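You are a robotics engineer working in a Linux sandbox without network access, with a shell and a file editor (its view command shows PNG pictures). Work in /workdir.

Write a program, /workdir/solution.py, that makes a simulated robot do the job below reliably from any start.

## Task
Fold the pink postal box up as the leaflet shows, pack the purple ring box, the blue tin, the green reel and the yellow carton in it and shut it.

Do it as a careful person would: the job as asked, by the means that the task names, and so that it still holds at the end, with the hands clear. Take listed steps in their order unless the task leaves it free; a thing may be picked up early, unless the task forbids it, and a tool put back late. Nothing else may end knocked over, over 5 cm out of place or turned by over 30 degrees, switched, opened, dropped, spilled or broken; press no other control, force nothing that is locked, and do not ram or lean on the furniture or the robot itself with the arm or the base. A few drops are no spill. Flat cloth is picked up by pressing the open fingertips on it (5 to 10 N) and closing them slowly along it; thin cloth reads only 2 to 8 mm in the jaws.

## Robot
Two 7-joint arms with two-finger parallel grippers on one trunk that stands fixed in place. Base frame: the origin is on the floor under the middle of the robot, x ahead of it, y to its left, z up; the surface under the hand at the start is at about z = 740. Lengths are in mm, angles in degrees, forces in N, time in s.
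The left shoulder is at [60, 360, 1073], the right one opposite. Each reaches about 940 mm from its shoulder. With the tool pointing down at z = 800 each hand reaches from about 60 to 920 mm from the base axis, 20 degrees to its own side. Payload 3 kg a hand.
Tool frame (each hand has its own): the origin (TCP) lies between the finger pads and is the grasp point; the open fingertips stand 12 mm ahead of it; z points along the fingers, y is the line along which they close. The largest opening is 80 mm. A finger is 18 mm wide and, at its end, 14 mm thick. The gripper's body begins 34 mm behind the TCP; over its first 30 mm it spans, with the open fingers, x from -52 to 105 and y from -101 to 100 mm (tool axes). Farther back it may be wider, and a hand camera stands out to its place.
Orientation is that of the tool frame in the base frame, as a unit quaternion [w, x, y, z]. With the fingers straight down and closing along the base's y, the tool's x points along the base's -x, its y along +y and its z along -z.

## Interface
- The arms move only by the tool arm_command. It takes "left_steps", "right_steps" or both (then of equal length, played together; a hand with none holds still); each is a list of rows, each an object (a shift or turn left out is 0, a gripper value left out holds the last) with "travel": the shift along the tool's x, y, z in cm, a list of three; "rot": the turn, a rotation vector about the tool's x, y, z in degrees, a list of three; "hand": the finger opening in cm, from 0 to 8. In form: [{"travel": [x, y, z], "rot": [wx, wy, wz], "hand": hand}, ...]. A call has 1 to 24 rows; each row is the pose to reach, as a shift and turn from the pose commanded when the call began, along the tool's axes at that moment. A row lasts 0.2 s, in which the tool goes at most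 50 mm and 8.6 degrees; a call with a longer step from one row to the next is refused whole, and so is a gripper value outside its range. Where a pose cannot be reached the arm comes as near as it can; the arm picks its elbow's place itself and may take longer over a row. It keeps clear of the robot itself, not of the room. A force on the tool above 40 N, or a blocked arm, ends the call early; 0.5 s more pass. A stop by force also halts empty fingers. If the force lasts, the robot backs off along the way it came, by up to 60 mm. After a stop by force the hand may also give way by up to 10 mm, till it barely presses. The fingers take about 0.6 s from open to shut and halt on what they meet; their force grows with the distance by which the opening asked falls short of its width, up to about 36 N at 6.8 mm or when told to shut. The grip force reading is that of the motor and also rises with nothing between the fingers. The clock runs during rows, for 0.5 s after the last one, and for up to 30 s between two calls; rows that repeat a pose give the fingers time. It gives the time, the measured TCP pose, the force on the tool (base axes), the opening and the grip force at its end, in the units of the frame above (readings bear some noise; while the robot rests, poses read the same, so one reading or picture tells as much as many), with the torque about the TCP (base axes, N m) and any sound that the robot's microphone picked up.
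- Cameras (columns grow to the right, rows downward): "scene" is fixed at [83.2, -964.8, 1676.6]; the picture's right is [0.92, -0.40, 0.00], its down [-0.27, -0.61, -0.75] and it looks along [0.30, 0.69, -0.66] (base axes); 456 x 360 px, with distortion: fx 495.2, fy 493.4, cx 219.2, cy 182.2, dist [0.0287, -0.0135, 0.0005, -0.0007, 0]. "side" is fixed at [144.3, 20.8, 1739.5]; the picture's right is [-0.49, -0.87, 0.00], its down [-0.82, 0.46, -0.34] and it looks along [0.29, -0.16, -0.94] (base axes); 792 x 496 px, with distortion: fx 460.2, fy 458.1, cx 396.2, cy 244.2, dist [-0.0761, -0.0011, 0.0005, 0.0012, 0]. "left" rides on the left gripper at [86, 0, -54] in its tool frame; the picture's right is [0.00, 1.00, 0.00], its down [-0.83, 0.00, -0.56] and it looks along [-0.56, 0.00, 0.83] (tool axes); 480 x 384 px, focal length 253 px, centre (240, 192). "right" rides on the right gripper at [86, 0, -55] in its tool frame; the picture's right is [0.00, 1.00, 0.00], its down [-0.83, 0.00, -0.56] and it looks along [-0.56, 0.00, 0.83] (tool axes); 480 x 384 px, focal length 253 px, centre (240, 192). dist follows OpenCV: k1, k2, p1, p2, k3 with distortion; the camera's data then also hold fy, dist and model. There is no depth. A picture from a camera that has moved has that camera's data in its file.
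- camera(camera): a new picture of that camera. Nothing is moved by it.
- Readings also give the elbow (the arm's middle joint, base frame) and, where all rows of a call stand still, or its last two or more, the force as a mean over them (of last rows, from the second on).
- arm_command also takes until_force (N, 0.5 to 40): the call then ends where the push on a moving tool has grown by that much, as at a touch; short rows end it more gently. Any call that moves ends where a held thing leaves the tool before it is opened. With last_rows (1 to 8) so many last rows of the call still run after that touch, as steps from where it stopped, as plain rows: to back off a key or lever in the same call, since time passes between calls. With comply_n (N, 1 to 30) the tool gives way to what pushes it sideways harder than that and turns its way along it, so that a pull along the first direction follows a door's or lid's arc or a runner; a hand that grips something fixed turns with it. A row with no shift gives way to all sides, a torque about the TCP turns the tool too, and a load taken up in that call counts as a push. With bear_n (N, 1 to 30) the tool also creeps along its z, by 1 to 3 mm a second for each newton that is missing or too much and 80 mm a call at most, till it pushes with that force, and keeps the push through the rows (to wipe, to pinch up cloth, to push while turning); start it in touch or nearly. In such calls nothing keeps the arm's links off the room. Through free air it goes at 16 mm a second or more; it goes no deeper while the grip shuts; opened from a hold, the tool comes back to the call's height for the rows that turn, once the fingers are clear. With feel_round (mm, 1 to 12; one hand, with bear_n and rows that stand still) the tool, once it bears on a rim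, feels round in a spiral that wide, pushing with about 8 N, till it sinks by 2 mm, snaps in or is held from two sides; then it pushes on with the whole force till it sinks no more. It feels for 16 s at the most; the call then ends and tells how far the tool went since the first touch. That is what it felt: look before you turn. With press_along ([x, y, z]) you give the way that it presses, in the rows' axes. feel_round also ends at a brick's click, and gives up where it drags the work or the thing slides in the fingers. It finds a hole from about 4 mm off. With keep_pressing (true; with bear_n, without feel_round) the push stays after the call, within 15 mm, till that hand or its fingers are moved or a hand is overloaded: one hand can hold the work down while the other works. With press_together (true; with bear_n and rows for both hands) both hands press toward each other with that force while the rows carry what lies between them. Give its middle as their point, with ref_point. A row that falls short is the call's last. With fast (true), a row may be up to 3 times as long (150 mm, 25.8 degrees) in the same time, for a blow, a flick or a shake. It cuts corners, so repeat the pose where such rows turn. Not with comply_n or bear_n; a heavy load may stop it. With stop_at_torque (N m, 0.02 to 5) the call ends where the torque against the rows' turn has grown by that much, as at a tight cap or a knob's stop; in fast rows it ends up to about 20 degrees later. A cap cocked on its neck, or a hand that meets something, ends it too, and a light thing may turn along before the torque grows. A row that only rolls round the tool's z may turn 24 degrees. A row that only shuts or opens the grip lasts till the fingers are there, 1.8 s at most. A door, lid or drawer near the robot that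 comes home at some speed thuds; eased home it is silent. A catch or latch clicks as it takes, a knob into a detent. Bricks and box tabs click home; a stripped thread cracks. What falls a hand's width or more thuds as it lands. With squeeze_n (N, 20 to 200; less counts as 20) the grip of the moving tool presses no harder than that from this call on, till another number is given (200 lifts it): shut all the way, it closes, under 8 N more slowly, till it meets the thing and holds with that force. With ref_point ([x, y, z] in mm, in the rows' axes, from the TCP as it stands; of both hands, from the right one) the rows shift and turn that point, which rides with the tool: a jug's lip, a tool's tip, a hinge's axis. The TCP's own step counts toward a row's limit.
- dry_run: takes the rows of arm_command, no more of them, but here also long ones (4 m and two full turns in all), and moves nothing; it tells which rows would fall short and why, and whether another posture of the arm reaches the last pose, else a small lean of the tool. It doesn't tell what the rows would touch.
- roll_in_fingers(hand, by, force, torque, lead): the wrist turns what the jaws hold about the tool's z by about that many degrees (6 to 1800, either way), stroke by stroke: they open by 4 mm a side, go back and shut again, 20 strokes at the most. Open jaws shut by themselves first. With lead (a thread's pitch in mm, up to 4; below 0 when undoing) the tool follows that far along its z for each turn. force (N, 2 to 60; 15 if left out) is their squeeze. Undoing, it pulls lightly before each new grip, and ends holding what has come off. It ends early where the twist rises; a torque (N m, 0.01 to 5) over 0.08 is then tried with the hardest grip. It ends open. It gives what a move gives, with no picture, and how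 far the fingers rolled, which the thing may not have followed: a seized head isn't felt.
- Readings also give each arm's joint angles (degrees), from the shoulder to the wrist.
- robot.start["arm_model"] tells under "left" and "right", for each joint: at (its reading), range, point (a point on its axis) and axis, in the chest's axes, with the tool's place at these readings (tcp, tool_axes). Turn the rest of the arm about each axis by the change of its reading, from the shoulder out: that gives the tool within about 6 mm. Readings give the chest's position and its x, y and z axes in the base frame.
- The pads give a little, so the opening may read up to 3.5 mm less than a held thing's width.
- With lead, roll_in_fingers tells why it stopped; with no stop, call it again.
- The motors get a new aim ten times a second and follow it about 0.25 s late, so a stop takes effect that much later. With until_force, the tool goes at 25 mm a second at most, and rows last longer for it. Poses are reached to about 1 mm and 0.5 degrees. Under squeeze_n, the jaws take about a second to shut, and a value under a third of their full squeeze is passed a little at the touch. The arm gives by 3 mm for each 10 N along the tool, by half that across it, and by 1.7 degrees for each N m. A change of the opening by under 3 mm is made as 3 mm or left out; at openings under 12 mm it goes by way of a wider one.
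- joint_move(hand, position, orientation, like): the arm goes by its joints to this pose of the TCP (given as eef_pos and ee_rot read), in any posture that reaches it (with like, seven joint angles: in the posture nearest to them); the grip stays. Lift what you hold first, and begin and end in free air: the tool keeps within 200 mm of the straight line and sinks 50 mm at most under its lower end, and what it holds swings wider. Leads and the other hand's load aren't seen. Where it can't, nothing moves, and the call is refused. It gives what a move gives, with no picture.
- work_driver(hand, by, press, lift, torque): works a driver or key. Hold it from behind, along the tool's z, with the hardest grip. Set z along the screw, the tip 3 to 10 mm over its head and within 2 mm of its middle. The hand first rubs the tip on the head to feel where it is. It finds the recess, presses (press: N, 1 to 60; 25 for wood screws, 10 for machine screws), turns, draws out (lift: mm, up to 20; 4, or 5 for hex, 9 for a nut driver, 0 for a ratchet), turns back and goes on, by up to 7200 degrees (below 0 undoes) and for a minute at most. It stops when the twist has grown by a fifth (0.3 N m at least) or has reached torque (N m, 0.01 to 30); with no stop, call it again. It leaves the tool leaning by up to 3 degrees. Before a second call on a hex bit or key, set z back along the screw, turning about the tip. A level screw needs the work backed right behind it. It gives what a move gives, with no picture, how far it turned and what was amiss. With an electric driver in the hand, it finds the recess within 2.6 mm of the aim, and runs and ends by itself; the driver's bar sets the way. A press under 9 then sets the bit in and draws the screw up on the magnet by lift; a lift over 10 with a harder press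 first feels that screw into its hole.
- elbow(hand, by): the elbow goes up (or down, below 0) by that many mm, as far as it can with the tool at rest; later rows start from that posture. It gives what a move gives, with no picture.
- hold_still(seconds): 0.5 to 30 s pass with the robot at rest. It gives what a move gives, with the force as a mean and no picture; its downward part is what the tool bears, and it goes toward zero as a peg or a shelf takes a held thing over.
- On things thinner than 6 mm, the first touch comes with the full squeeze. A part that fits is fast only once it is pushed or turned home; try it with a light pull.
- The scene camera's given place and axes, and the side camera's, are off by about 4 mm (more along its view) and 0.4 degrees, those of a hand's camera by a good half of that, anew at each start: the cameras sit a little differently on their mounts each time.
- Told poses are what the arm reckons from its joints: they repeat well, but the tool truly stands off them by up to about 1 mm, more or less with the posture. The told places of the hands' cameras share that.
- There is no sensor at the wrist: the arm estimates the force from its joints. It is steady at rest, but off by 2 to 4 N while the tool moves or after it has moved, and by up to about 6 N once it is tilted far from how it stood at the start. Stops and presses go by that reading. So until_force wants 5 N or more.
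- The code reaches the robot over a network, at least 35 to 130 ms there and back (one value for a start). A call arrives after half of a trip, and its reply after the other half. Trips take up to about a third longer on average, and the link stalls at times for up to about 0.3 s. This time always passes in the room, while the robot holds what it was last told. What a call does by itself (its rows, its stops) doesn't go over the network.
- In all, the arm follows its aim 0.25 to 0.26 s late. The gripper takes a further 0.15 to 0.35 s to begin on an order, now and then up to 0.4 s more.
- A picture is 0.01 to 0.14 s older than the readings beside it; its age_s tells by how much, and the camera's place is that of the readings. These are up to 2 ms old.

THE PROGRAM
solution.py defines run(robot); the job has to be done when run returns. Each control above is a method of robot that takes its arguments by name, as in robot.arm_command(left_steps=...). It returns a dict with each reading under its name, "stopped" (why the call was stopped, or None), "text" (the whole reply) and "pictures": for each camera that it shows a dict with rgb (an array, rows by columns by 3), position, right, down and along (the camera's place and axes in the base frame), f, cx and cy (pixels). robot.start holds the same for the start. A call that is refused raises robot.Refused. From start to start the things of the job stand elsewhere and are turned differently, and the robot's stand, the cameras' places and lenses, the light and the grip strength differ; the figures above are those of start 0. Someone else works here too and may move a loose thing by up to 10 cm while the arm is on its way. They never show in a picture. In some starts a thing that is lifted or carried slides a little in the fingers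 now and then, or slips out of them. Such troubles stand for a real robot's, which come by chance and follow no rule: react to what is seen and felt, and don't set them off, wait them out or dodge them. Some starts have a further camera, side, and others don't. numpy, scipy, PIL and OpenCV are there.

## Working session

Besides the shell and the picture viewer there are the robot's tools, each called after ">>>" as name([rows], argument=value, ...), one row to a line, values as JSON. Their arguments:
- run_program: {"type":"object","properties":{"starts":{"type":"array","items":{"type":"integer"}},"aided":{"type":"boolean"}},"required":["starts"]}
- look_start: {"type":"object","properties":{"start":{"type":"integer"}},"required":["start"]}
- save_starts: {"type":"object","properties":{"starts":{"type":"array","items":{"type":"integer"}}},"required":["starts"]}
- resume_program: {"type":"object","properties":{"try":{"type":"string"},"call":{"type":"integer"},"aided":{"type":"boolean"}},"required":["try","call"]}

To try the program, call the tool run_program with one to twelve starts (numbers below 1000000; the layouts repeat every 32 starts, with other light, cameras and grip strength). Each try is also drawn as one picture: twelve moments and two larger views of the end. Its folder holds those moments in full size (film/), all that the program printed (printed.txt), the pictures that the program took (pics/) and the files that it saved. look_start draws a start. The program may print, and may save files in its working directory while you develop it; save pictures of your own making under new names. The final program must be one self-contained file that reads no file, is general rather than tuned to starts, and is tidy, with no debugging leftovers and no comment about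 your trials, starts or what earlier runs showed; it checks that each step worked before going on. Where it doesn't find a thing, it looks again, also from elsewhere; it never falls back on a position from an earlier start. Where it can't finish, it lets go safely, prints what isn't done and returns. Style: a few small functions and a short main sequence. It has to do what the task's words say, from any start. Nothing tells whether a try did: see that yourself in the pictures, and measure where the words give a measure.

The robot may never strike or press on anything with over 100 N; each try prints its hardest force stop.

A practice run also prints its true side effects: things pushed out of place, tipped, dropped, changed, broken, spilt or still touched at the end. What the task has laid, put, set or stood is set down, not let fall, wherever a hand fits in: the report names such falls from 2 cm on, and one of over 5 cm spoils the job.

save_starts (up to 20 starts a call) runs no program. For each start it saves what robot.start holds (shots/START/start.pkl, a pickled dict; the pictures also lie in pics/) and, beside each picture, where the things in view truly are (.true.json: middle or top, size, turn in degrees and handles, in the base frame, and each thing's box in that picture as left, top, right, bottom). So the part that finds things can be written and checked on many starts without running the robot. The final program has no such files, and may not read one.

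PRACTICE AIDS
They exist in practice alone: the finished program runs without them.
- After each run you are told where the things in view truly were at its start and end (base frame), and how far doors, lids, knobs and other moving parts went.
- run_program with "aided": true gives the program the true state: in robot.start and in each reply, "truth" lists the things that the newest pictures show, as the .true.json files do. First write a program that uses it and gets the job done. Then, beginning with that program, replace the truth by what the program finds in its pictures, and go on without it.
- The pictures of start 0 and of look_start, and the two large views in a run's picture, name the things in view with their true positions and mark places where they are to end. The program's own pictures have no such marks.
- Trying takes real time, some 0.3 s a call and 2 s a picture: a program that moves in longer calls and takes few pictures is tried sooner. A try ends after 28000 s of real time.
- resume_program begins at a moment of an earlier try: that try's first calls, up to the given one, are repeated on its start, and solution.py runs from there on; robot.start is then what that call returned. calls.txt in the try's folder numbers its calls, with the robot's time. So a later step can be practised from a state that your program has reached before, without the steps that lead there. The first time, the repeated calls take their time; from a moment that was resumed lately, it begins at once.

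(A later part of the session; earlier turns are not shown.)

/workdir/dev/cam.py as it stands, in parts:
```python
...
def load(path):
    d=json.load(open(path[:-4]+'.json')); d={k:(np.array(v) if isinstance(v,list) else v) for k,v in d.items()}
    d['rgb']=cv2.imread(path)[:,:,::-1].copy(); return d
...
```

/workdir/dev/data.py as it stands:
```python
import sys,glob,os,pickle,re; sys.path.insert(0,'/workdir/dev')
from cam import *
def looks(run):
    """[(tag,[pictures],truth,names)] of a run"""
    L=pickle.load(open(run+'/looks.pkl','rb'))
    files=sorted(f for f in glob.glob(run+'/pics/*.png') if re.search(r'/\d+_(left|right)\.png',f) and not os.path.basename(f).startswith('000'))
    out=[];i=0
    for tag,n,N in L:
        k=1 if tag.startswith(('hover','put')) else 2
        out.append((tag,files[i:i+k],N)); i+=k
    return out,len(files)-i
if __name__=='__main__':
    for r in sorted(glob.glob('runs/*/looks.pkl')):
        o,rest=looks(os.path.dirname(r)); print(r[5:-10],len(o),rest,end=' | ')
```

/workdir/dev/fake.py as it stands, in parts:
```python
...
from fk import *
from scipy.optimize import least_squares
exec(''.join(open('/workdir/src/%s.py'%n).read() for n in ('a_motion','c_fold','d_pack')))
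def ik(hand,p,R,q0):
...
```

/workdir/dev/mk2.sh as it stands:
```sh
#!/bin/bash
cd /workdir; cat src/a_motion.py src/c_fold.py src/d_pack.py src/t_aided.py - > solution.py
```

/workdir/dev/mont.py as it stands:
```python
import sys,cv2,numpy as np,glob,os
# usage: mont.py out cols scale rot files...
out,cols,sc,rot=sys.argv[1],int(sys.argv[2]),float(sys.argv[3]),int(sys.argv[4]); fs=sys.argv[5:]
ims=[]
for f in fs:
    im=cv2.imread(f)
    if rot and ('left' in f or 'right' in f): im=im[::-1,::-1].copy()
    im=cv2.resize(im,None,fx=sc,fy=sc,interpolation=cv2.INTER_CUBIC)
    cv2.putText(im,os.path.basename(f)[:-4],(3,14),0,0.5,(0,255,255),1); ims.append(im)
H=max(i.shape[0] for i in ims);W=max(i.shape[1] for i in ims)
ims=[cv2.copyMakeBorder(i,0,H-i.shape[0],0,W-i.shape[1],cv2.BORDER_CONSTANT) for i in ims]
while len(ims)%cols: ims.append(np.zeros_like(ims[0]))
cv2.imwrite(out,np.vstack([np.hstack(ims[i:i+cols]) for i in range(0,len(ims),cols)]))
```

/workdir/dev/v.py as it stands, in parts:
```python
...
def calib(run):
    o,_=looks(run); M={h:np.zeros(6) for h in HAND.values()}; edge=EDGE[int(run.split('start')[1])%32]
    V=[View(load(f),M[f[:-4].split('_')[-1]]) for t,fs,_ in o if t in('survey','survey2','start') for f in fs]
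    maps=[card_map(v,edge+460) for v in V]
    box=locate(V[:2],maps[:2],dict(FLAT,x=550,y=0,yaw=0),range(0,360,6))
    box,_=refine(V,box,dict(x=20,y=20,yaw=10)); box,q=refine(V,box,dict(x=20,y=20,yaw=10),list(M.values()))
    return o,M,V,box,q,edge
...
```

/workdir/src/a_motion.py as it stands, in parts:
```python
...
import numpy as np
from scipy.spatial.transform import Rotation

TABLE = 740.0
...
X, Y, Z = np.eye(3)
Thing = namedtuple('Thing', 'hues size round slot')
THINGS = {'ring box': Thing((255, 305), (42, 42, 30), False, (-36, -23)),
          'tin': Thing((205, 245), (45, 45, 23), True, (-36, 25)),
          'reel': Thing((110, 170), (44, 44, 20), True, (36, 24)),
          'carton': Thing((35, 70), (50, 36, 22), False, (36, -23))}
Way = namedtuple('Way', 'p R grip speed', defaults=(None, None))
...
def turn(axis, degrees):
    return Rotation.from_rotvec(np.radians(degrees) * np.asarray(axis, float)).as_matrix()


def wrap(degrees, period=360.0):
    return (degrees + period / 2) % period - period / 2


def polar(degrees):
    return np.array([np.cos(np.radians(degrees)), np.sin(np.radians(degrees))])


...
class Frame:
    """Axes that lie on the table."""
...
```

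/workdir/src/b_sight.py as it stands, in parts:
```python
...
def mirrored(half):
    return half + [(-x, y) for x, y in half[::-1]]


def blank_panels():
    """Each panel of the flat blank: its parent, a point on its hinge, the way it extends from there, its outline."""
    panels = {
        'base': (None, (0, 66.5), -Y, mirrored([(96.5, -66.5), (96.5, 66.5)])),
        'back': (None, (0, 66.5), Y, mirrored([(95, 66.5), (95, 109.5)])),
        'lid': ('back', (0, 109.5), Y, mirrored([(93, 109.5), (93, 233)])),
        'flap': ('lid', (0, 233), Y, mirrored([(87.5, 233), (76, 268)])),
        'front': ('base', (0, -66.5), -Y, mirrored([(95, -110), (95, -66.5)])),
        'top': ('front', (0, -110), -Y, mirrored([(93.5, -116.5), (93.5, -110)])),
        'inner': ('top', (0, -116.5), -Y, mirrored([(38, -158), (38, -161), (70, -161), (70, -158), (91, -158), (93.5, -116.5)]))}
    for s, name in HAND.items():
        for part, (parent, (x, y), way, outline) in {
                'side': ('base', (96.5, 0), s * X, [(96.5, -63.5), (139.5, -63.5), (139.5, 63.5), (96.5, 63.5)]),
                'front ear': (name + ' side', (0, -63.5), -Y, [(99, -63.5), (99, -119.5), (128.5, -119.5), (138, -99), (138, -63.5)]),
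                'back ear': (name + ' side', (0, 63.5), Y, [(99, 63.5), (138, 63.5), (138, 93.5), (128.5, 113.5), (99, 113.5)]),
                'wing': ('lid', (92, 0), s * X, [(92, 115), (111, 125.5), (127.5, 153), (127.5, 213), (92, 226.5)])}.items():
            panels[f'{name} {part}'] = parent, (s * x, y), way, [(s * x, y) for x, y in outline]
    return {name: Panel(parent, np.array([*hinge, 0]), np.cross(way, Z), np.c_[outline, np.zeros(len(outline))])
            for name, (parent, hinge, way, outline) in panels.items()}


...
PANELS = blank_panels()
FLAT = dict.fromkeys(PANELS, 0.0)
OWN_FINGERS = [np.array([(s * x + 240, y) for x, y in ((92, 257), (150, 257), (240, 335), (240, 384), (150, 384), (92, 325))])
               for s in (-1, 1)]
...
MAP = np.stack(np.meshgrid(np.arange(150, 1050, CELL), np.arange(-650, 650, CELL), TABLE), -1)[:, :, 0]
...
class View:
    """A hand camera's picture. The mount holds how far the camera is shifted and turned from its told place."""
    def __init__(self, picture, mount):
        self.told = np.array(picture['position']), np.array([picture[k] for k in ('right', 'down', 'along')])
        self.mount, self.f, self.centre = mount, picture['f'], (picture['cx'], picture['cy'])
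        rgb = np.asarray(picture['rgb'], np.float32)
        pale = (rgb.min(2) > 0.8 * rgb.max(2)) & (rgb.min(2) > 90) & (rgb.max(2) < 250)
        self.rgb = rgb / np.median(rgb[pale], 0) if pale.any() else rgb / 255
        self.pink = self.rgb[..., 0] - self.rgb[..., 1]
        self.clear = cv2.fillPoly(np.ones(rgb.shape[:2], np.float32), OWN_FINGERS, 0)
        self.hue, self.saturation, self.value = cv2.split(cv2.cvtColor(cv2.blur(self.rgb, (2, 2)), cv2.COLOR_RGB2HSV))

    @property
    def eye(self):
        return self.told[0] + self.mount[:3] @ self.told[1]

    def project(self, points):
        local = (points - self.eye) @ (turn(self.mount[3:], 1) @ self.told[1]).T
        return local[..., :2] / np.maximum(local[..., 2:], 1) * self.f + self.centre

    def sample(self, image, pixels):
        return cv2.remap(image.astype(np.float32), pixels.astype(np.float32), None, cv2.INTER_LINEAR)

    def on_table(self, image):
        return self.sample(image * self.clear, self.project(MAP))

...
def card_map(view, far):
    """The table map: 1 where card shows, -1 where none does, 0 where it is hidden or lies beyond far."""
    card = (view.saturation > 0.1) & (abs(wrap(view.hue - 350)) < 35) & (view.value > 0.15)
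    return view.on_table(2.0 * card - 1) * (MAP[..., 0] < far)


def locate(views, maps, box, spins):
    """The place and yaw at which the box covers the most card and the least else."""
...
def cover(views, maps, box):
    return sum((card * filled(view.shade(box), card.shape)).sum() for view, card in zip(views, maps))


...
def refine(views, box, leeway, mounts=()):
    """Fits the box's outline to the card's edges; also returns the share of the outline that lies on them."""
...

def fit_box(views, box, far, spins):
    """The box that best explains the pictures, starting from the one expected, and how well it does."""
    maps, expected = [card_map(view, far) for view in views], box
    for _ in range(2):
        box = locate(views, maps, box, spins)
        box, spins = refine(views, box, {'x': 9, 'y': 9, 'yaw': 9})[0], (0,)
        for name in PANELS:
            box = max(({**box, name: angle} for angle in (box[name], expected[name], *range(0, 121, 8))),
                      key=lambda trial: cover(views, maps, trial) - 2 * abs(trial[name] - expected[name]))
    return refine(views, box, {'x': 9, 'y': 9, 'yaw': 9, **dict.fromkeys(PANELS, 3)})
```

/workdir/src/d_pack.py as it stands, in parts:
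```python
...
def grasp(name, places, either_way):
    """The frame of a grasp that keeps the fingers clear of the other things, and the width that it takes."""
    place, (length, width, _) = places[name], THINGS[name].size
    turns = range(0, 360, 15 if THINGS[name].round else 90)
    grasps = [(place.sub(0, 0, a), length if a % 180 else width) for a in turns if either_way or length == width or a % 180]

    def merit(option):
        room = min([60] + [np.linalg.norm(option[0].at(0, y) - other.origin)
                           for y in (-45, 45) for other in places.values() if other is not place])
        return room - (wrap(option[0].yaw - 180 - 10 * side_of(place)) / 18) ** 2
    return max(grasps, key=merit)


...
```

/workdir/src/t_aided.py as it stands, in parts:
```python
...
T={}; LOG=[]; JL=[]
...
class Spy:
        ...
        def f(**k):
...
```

View /tmp/m.png

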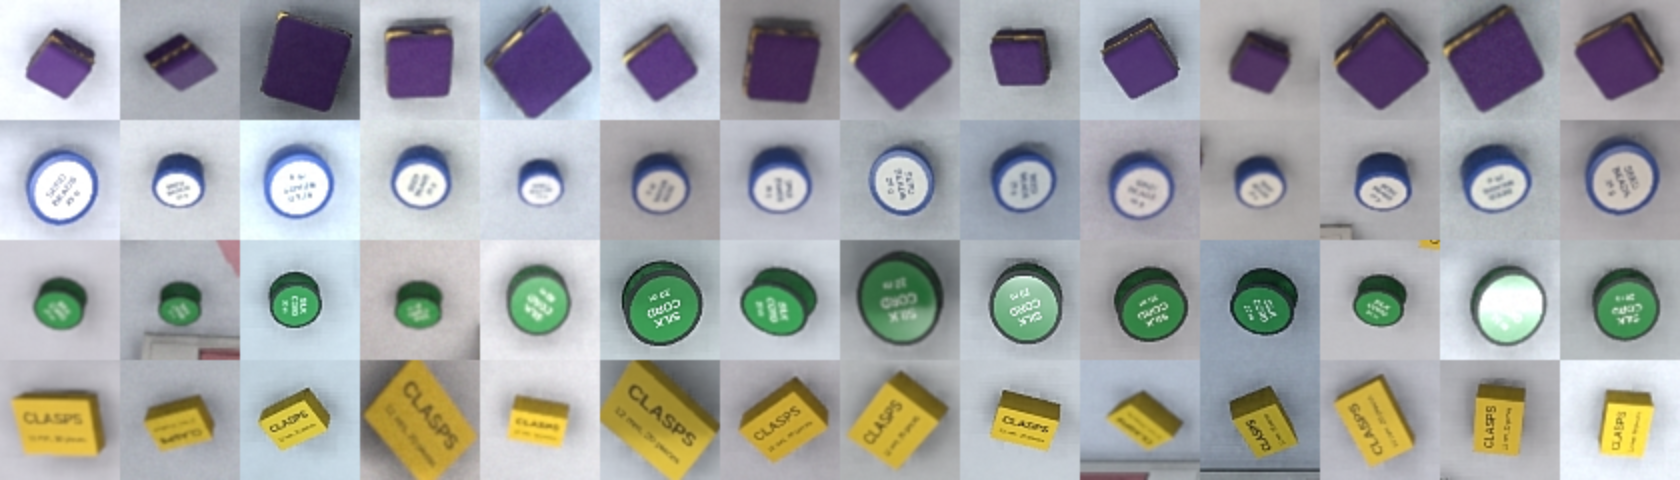

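```bash
cd /workdir && python - <<'E'
s=open('src/a_motion.py').read()
s=s.replace("'hues size round slot'","'hue size round slot'").replace("Thing((255, 305),","Thing(275,").replace("Thing((205, 245),","Thing(225,").replace("Thing((110, 170),","Thing(135,").replace("Thing((35, 70),","Thing(50,")
s=s.replace("from scipy.spatial.transform import Rotation","from scipy.optimize import least_squares\nfrom scipy.spatial.transform import Rotation")
open('src/a_motion.py','w').write(s)
s=open('src/b_sight.py').read()
s=s.replace("mirrored([(93.5, -116.5), (93.5, -110)])","mirrored([(94, -118), (94, -108.5)])")
s=s.replace('''cv2.COLOR_RGB2HSV))
''','''cv2.COLOR_RGB2HSV))
        self.card = (self.saturation > 0.1) & (abs(wrap(self.hue - 350)) < 35) & (self.value > 0.15)
''')
s=s.replace('''    def sample(self''','''    def ground(self, pixels):
        """Where the rays through pixels meet the table."""
        rays = np.insert((pixels - self.centre) / self.f, 2, 1, -1) @ turn(self.mount[3:], 1) @ self.told[1]
        return self.eye + rays * (TABLE - self.eye[2]) / np.minimum(rays[..., 2:], -1e-3)

    def sample(self''')
s=s.replace('''    card = (view.saturation > 0.1) & (abs(wrap(view.hue - 350)) < 35) & (view.value > 0.15)
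    return view.on_table(2.0 * card - 1)''','''    return view.on_table(2.0 * view.card - 1)''')
s=s[:s.index("def fit_box")]+'''def fit_box(views, box, free, far, spins):
    """The box that best explains the pictures, with the free hinges tried at every angle, and how well it does."""
    maps, expected = [card_map(view, far) for view in views], box
    for _ in range(2):
        box = locate(views, maps, box, spins)
        box, spins = refine(views, box, PLACE)[0], (-3, 0, 3)
        for name in free:
            box = max(({**box, name: angle} for angle in (box[name], expected[name], *range(0, 121, 6))),
                      key=lambda trial: cover(views, maps, trial) - 2 * abs(trial[name] - expected[name]))
    return refine(views, box, {**PLACE, **dict.fromkeys(free, 5)})


def front_edge(views):
    """The x at which the pale table begins."""
    shown = sum(view.on_table(view.value) for view in views) / (sum(view.on_table(1.0) for view in views) + 1e-6)
    profile = np.median(shown[abs(MAP[:, 0, 1]) < 380], 0)[:200]
    return MAP[0, 4 + np.argmax(profile[8:] - profile[:-8] + profile[8:]), 0]


def fit_thing(view, thing, pixels):
    """The place at which a thing's outline matches that of a blob, and the misfit in mm."""
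    length, width, height = thing.size
    foot = polar(np.arange(0, 360, 15)).T * length / 2 if thing.round else np.array(mirrored([(length, width), (length, -width)])) / 2
    corners = np.vstack([np.insert(foot, 2, z, 1) for z in (0, height)])
    ways, middle = polar(np.arange(0, 360, 10)), view.ground(pixels.mean(0))
    middle += (view.eye - middle) * height / 2 / (view.eye[2] - TABLE)
    reach = (pixels @ ways).max(0)

    def errors(values):
        place = Frame(*values[:3])
        return np.r_[(view.project(corners @ place.R.T + place.origin) @ ways).max(0) + values[3] - reach, 2 * values[3]]
    fit = min((least_squares(errors, [*middle[:2], yaw, 0], loss='soft_l1') for yaw in range(0, 1 if thing.round else 180, 30)),
              key=lambda fit: fit.cost)
    return Frame(*fit.x[:3]), np.sqrt(np.mean(fit.fun ** 2) + 0.1) * np.linalg.norm(middle - view.eye) / view.f


def find_thing(view, name, edge):
    """The places in a picture at which a thing may stand, each with its misfit."""
    thing, (x, y, _) = THINGS[name], view.ground(np.indices(view.hue.shape)[::-1].T.astype(float)).T
    within = (x > edge + 4) & (x < edge + 465) & (abs(y) < 560) & (view.clear > 0) & ~view.card
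    coloured = within & (abs(wrap(view.hue - thing.hue)) < 22) & (view.saturation > 0.2) & (view.value > 0.2)
    dark = within & (view.value < 0.55 * cv2.blur(view.value, (61, 61)))
    found = []
    for mask in (coloured | dark, coloured):
        _, labels = cv2.connectedComponents(cv2.morphologyEx(mask.astype(np.uint8), cv2.MORPH_CLOSE, np.ones((5, 5))))
        for label in np.flatnonzero(np.bincount(labels[coloured], minlength=1) > 25):
            pixels = cv2.convexHull(cv2.findNonZero((labels == label).astype(np.uint8)))[:, 0].astype(float)
            found.append(fit_thing(view, thing, pixels))
    return found
'''
s=s.replace("FLAT = dict.fromkeys(PANELS, 0.0)","FLAT = dict.fromkeys(PANELS, 0.0)\nPLACE = {'x': 9, 'y': 9, 'yaw': 9}              # how far a fit may take the box")
open('src/b_sight.py','w').write(s)
E
cat > dev/ti.py <<'E'
exec(open('/workdir/dev/v.py').read())
LONG={'ring box':'purple ring box','tin':'blue tin','reel':'green reel','carton':'yellow carton'}
def err(name,p,t):
    d=p.origin[:2]-t['centre'][:2]; return '%4.1f %4.1f'%tuple(d)+('' if THINGS[name].round else ' a%d'%round(wrap(p.yaw-t['yaw'],90 if name=='ring box' else 180)))
if __name__=='__main__':
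  for run in sys.argv[1:]:
    o,M,V,box,q,edge=calib('runs/'+run); print(run,'edge',edge,front_edge(V[:2]))
    N={}
    for t,_,n in o[:3]: N.update(n)
    for name,l in LONG.items():
        c=sorted([c for v in V for c in find_thing(v,name,edge)],key=lambda c:c[1]); bad=[c[1] for c in c if np.linalg.norm(c[0].origin[:2]-N[l]['centre'][:2])>25]
        print('  %-8s'%name,err(name,c[0][0],N[l]),'m%.1f'%c[0][1],'n',len(c),'best wrong',np.round(bad[:1],1))
    for tag,fs,n in o:
        if len(fs)==1:
            name=tag.split(' ',1)[1]; t0=time.time(); v=View(load(fs[0]),M[fs[0][:-4].split('_')[-1]]); c=sorted(find_thing(v,name,edge),key=lambda c:c[1])
            print('   ',tag,os.path.basename(fs[0])[:3],*( (err(name,c[0][0],n[LONG[name]]),'m%.1f'%c[0][1]) if c and LONG[name] in n else ('none',len(c))),end=';')
    print()
E
python dev/ti.py 080_start21 080_start0 064_start16 > /tmp/a.txt 2>&1 & python dev/ti.py 080_start27 080_start13 > /tmp/b.txt 2>&1; wait; cat /tmp/a.txt /tmp/b.txt
```

```text
080_start21 edge 300 296.0
  ring box  0.6 -1.3 a-2 m2.0 n 10 best wrong []
  tin       1.6 -0.5 m1.0 n 12 best wrong []
  reel     -2.2  0.7 m0.7 n 8 best wrong []
  carton   -3.0 -1.4 a0 m0.9 n 10 best wrong [9.5]
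    hover ring box 017 -0.9 -0.9 a-1 m1.5;    put ring box 028 -1.6 -0.6 a-1 m1.3;    hover tin 032 -0.1 -0.1 m0.8;    put tin 044 -0.8 -1.1 m0.4;    hover reel 048 -0.4  1.5 m0.4;    put reel 059 -0.3  1.4 m0.3;    hover ring box 369  2.7 -0.5 a0 m2.7;    put ring box 384 -0.1 -0.9 a0 m3.0;    hover tin 394 -0.2 -0.7 m0.6;    put tin 407  6.2  0.5 m1.9;    hover reel 419 -0.9  1.3 m0.4;    put reel 431  1.9  1.8 m0.3;    hover carton 446  0.3  0.9 a0 m0.5;    put carton 456  8.0  2.0 a-7 m2.4;
080_start0 edge 300 294.0
  ring box -0.6 -0.5 a1 m1.6 n 12 best wrong []
  tin       0.5  1.8 m0.7 n 10 best wrong []
  reel     -0.0  1.0 m0.8 n 8 best wrong []
  carton   -2.7 -1.4 a0 m0.8 n 6 best wrong []
    hover ring box 017 -0.8  1.3 a1 m1.3;    put ring box 028 -1.3  0.9 a1 m1.3;    hover tin 032  0.6  1.1 m0.5;    put tin 043 -0.3  1.0 m0.4;
064_start16 edge 350 354.0
  ring box -1.6  0.4 a0 m1.8 n 12 best wrong []
  tin       0.7 -0.7 m0.9 n 8 best wrong []
  reel     -1.0  1.3 m0.7 n 8 best wrong []
  carton   -0.7  2.4 a0 m0.7 n 14 best wrong [5.6]
    hover ring box 017  1.3 -0.4 a0 m2.7;    put ring box 029 -2.9 -1.2 a0 m1.3;    hover tin 033 -1.4 -0.8 m0.5;    hover tin 040 -1.9 -0.8 m0.8;    put tin 044 -89.9 -192.3 m0.5;
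080_start27 edge 400 396.0
  ring box -2.3  0.7 a1 m2.1 n 10 best wrong []
  tin      -2.1 -1.4 m1.0 n 10 best wrong [8.9]
  reel     -0.5  0.1 m0.7 n 10 best wrong []
  carton    0.5  4.0 a0 m1.4 n 10 best wrong []
    hover reel 017 -1.3  2.5 m0.3;    put reel 028 -1.6  3.1 m0.3;    hover carton 032 -2.1  2.7 a0 m0.4;    put carton 044 -2.1  3.1 a1 m0.4;    hover ring box 322 -1.1  0.5 a1 m1.4;    put ring box 337 13.0 -2.4 a18 m5.6;    hover tin 347 -1.1 -1.2 m0.5;    put tin 358  3.4 -0.1 m1.7;    hover reel 368 -1.3  2.7 m0.3;    put reel 379 -0.2  2.9 m0.4;    hover carton 385 -0.8  3.6 a1 m0.5;    put carton 395 29.4  4.1 a5 m3.8;
080_start13 edge 450 446.0
  ring box -0.7  0.7 a-1 m2.0 n 12 best wrong []
  tin      -0.3  0.4 m1.5 n 10 best wrong []
  reel     -2.3 -1.5 m0.6 n 6 best wrong []
  carton   -0.1  0.3 a1 m0.8 n 15 best wrong [6.8]
    hover ring box 018  1.8  3.9 a0 m2.7;    put ring box 032  4.3  0.1 a0 m2.6;    hover tin 036  2.0  0.3 m0.5;    put tin 047  1.5  0.6 m0.4;
```

```bash
cd /workdir && python - <<'E'
s=open('src/a_motion.py').read()
s=s.replace("'hue size round slot'","'hue size corner slot'").replace("(42, 42, 30), False","(42, 42, 30), 5").replace("(45, 45, 23), True","(45, 45, 23), 22.5").replace("(44, 44, 20), True","(44, 44, 20), 22").replace("(50, 36, 22), False","(50, 36, 22), 1")
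open('src/a_motion.py','w').write(s)
s=open('src/d_pack.py').read()
s=s.replace("15 if THINGS[name].round else 90","15 if THINGS[name].corner > 20 else 90")
open('src/d_pack.py','w').write(s)
s=open('src/b_sight.py').read()
a=s.index("def fit_thing"); b=s.index("def find_thing")
s=s[:a]+'''def fit_thing(view, thing, pixels):
    """The place at which a thing's outline matches that of a blob, and the misfit in mm."""
    (*size, height), ways = thing.size, polar(np.arange(5, 360, 10))
    foot = np.sign(ways.T) * (np.array(size) / 2 - thing.corner) + thing.corner * ways.T
    corners = np.vstack([np.insert(foot, 2, z, 1) for z in (0, height)])
    middle, reach = view.ground(pixels.mean(0)), (pixels @ ways).max(0)
    middle += (view.eye - middle) * 0.7 * height / (view.eye[2] - TABLE)

    def errors(values):
        place = Frame(*values[:3])
        beyond = (view.project(corners @ place.R.T + place.origin) @ ways).max(0) + values[3] - reach
        return np.r_[np.minimum(beyond, np.sqrt(abs(beyond))), 3 * values[3]]       # a part of it may be hidden
    fit = min((least_squares(errors, [*middle[:2], yaw, 0], loss='soft_l1') for yaw in range(0, 180, 45)), key=lambda f: f.cost)
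    return Frame(*fit.x[:3]), np.sqrt(np.mean(fit.fun ** 2) + 0.1) * np.linalg.norm(middle - view.eye) / view.f


'''+s[b:]
open('src/b_sight.py','w').write(s)
E
sed -i 's/THINGS\[name\].round/THINGS[name].corner>20/' dev/ti.py
python dev/ti.py 080_start21 080_start0 064_start16 > /tmp/a.txt 2>&1 & python dev/ti.py 080_start27 080_start13 > /tmp/b.txt 2>&1; wait; cat /tmp/a.txt /tmp/b.txt; python dev/mont.py /tmp/m.png 4 0.9 0 runs/080_start21/pics/{369_left,384_left,407_left,456_right}.png
```

```text
080_start21 edge 300 296.0
  ring box  0.6 -1.3 a0 m1.8 n 10 best wrong [6.1]
  tin       1.7 -0.5 m1.2 n 12 best wrong []
  reel     -2.2  0.8 m0.8 n 8 best wrong [4.6]
  carton   -3.0 -1.4 a-1 m0.8 n 10 best wrong [6.9]
    hover ring box 017 -1.6 -1.0 a-1 m1.2;    put ring box 028 -2.1 -0.6 a0 m1.1;    hover tin 032 -0.6  0.1 m0.8;    put tin 044 -0.8 -1.1 m0.5;    hover reel 048 -0.4  1.5 m0.4;    put reel 059 -0.2  1.4 m0.3;    hover ring box 369 -1.8 -0.5 a0 m1.6;    put ring box 384 -3.4 -0.3 a2 m1.5;    hover tin 394 -0.3 -0.7 m0.6;    put tin 407  7.3  0.1 m1.0;    hover reel 419 -0.9  1.3 m0.4;    put reel 431  1.9  1.8 m0.3;    hover carton 446  0.2  0.9 a-1 m0.5;    put carton 456  6.8  1.4 a-3 m1.2;
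080_start0 edge 300 294.0
  ring box  0.1  0.9 a2 m1.3 n 12 best wrong []
  tin       0.4  1.8 m0.8 n 10 best wrong []
  reel      0.0  1.0 m1.0 n 8 best wrong [5.6]
  carton   -2.7 -1.5 a0 m0.7 n 6 best wrong []
    hover ring box 017 -1.1  1.4 a0 m1.0;    put ring box 028 -2.1  0.9 a0 m1.0;    hover tin 032  0.6  1.1 m0.5;    put tin 043 -0.4  1.1 m0.4;
064_start16 edge 350 354.0
  ring box  0.0 -0.4 a1 m1.4 n 12 best wrong []
  tin       0.6 -0.7 m1.1 n 8 best wrong []
  reel     -1.0  1.3 m0.9 n 8 best wrong []
  carton   -1.4  1.4 a-1 m0.6 n 14 best wrong [2.7]
    hover ring box 017  3.8 -0.5 a-12 m1.6;    put ring box 029 -3.4 -1.2 a0 m1.1;    hover tin 033 -1.4 -0.7 m0.5;    hover tin 040 -1.9  0.3 m0.5;    put tin 044 -89.9 -192.3 m0.5;
080_start27 edge 400 396.0
  ring box -0.9 -0.5 a1 m1.6 n 10 best wrong []
  tin      -2.1 -1.4 m1.1 n 10 best wrong [8.1]
  reel     -0.5  0.1 m0.7 n 10 best wrong []
  carton   -1.6  1.7 a2 m1.2 n 10 best wrong []
    hover reel 017 -1.3  2.5 m0.4;    put reel 028 -1.6  3.1 m0.3;    hover carton 032 -2.2  2.6 a0 m0.3;    put carton 044 -2.1  3.1 a0 m0.4;    hover ring box 322 -1.2  0.6 a1 m1.1;    put ring box 337 10.7 -1.5 a40 m2.6;    hover tin 347 -1.2 -1.3 m0.5;    put tin 358  2.1 -0.3 m0.9;    hover reel 368 -1.3  2.7 m0.4;    put reel 379 -0.2  3.0 m0.4;    hover carton 385 -0.9  3.6 a1 m0.4;    put carton 395 11.8  2.6 a-29 m1.8;
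080_start13 edge 450 446.0
  ring box -0.7  0.7 a-2 m1.8 n 12 best wrong []
  tin      -0.4  0.7 m1.5 n 10 best wrong []
  reel     -2.3 -1.5 m0.6 n 6 best wrong []
  carton   -3.1 -1.2 a-1 m0.8 n 15 best wrong [5.9]
    hover ring box 018  1.7  6.9 a12 m1.6;    put ring box 032  0.4  0.1 a0 m1.4;    hover tin 036  1.9  0.3 m0.5;    put tin 047  1.4  0.7 m0.4;
```

View /tmp/m.png

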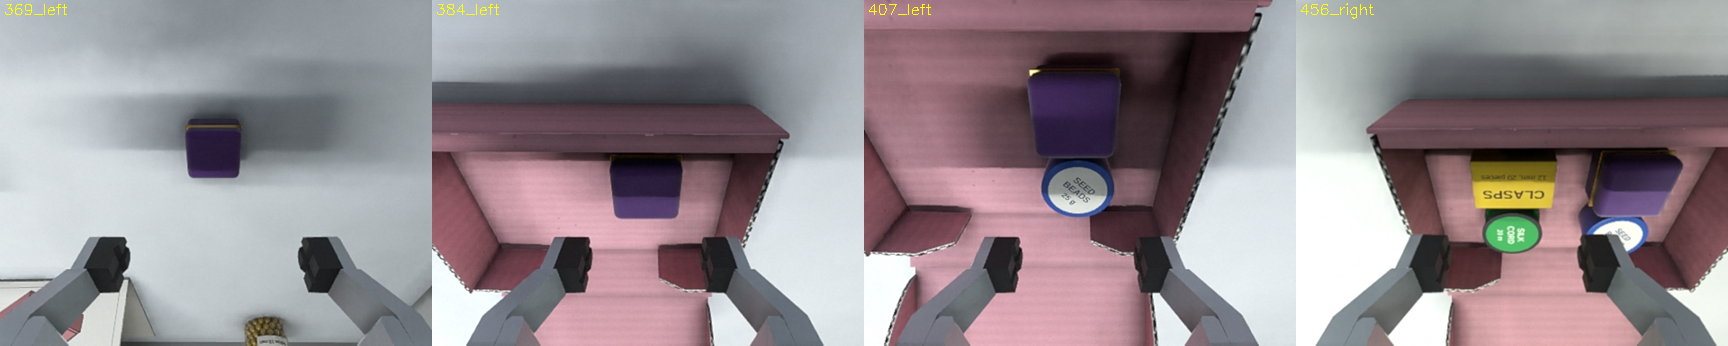

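```bash
cd /workdir && python - <<'E'
exec(open('/workdir/dev/v.py').read())
ims=[]
for f in ['runs/080_start13/pics/018_left.png','runs/064_start16/pics/017_left.png','runs/080_start21/pics/369_left.png','runs/080_start0/pics/017_left.png']:
    v=View(load(f),np.zeros(6)); 
    col=(abs(wrap(v.hue-275))<22)&(v.saturation>.2)&(v.value>.2); dark=(v.value<.55*cv2.blur(v.value,(61,61)))&~v.card
    im=np.clip(v.rgb*200,0,255).astype(np.uint8)[70:230,160:320,::-1]; m=np.dstack([col*255,dark*255,v.card*255]).astype(np.uint8)[70:230,160:320]
    ims.append(np.vstack([im,m]))
cv2.imwrite('/tmp/m.png',cv2.resize(np.hstack(ims),None,fx=2.2,fy=2.2,interpolation=cv2.INTER_NEAREST))
E
```

```text
(no output)
```

View /tmp/m.png

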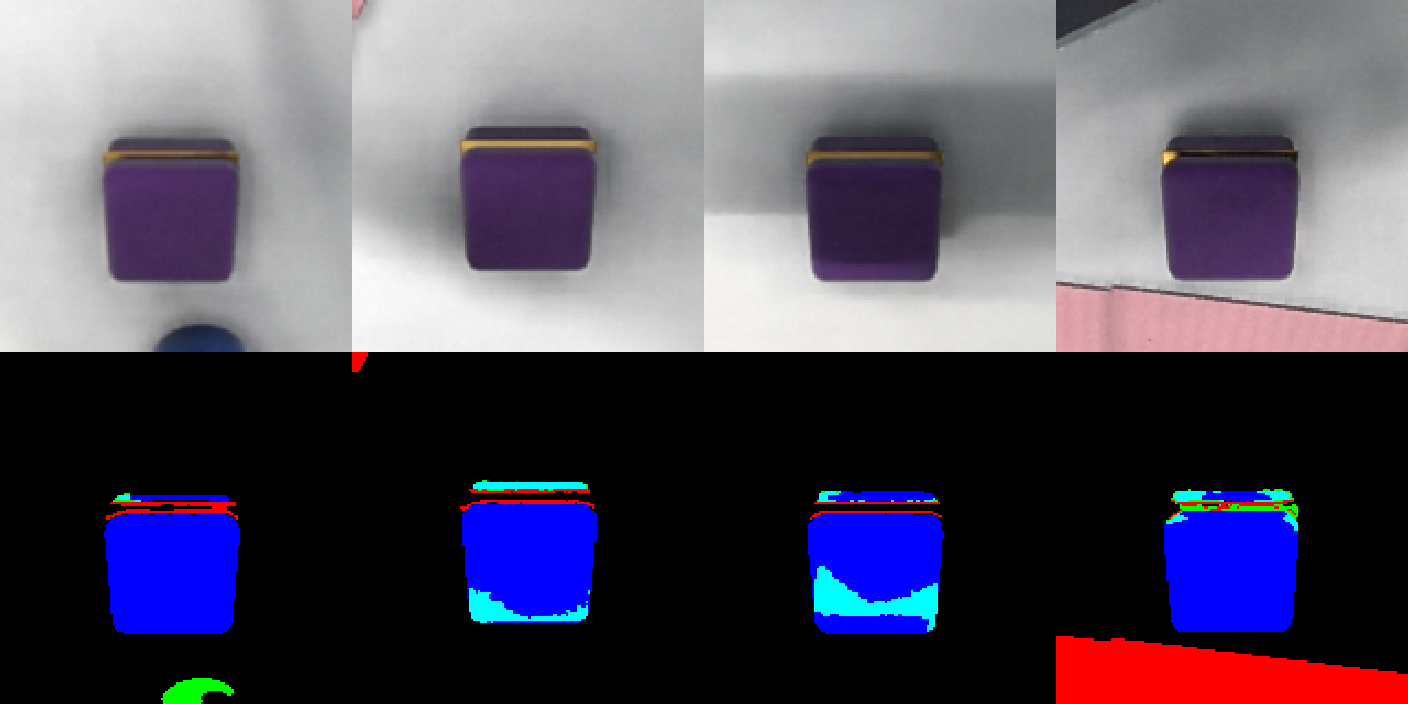

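```bash
cd /workdir && sed -i 's/cv2.MORPH_CLOSE, np.ones((5, 5))/cv2.MORPH_CLOSE, np.ones((11, 11))/' src/b_sight.py && python - <<'E'
s=open('dev/ti.py').read()
s=s.replace("        if len(fs)==1:","""        if tag in('carton','turned','stood'):
            VV=[View(load(f),M[f[:-4].split('_')[-1]]) for f in fs]; print('\\n  ',tag,end=' ')
            for name,l in LONG.items():
                for v in VV:
                    c=sorted(find_thing(v,name,edge),key=lambda c:c[1]); print(name[:4],*((err(name,c[0][0],n[l]),'m%.1f'%c[0][1]) if c and l in n else ('none',len(c))),end='; ')
        if tag.startswith('hover ring'):""")
open('dev/ti.py','w').write(s)
E
python dev/ti.py 080_start21 080_start0 064_start16 > /tmp/a.txt 2>&1 & python dev/ti.py 080_start27 080_start13 > /tmp/b.txt 2>&1; wait; cat /tmp/a.txt /tmp/b.txt
```

```text
080_start21 edge 300 296.0
  ring box  0.6 -1.3 a0 m1.8 n 10 best wrong [5.8]
  tin       1.7 -0.5 m1.2 n 12 best wrong []
  reel     -2.2  0.8 m0.8 n 8 best wrong [4.6]
  carton   -3.0 -1.4 a-1 m0.8 n 10 best wrong [6.9]
    hover ring box 017 -1.6 -1.0 a-1 m1.2;
   stood ring none 0; ring -0.3 -3.1 a7 m3.1; tin none 0; tin  0.3 -0.2 m2.7; reel  2.2 -3.5 m4.2; reel none 0; cart  1.1 -7.2 a0 m1.3; cart none 0;     hover ring box 369 -1.4 -0.4 a0 m1.2;
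   carton ring 48.5 16.2 a-38 m7.8; ring 23.1 10.5 a36 m8.3; tin  1.2 -3.8 m2.0; tin  2.2 13.4 m2.3; reel -0.0 -3.9 m1.1; reel  0.1  4.4 m1.3; cart  0.8 -6.6 a-2 m1.3; cart  2.6 16.9 a6 m4.4; 
   turned ring -2.6 19.7 a29 m6.2; ring  1.6 29.8 a-8 m4.8; tin  0.9 -11.0 m1.8; tin -1.1  5.4 m1.9; reel  2.8 -5.8 m1.2; reel  2.3  5.5 m1.9; cart  3.7 -9.2 a-2 m0.9; cart  3.4 10.7 a-1 m1.9; 
080_start0 edge 300 294.0
  ring box  0.1  0.9 a2 m1.3 n 12 best wrong []
  tin       0.4  1.8 m0.8 n 10 best wrong []
  reel      0.0  1.0 m1.0 n 8 best wrong [5.6]
  carton   -2.7 -1.5 a0 m0.7 n 6 best wrong []
    hover ring box 017 -1.1  1.4 a0 m1.0;
064_start16 edge 350 354.0
  ring box  0.0 -0.4 a1 m1.4 n 12 best wrong []
  tin       0.6 -0.7 m1.1 n 8 best wrong []
  reel     -1.0  1.3 m0.9 n 8 best wrong []
  carton   -1.4  1.4 a-1 m0.6 n 14 best wrong [2.7]
    hover ring box 017 -2.2 -2.0 a-1 m1.2;
080_start27 edge 400 396.0
  ring box -0.9 -0.5 a1 m1.6 n 10 best wrong []
  tin      -2.1 -1.4 m1.1 n 10 best wrong [8.1]
  reel     -0.5  0.1 m0.7 n 10 best wrong [9.8]
  carton    0.5  4.0 a1 m1.3 n 10 best wrong []

   stood ring none 0; ring -2.3  1.2 a-5 m3.1; tin none 0; tin -1.2 -0.0 m2.7; reel  2.5 -3.3 m1.3; reel none 0; cart  4.4 -5.2 a0 m1.5; cart none 0;     hover ring box 322 -1.2  0.6 a1 m1.1;
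   carton ring 24.9 -5.7 a-31 m8.2; ring 23.9  7.6 a39 m8.2; tin  1.4 -6.2 m2.4; tin  0.7 11.1 m2.2; reel -2.4 -1.4 m1.7; reel -1.0  4.4 m1.5; cart  7.9 -5.3 a88 m2.1; cart  2.8 15.3 a3 m3.3; 
   turned ring  2.2 46.0 a-29 m4.0; ring  3.0 33.4 a-7 m4.0; tin  1.3 -10.8 m2.1; tin -1.6  4.6 m2.3; reel  2.3 -4.8 m1.5; reel -0.0  5.8 m2.0; cart  3.3 -8.1 a-4 m1.1; cart  0.9 14.1 a7 m2.2; 
080_start13 edge 450 446.0
  ring box -0.7  0.7 a-2 m1.8 n 12 best wrong [4.2]
  tin       0.5  1.3 m1.6 n 10 best wrong [8.4]
  reel     -2.3 -1.5 m0.6 n 6 best wrong []
  carton   -3.1 -1.2 a-1 m0.8 n 15 best wrong [5.5]
    hover ring box 018  0.4  0.6 a1 m1.2;
```

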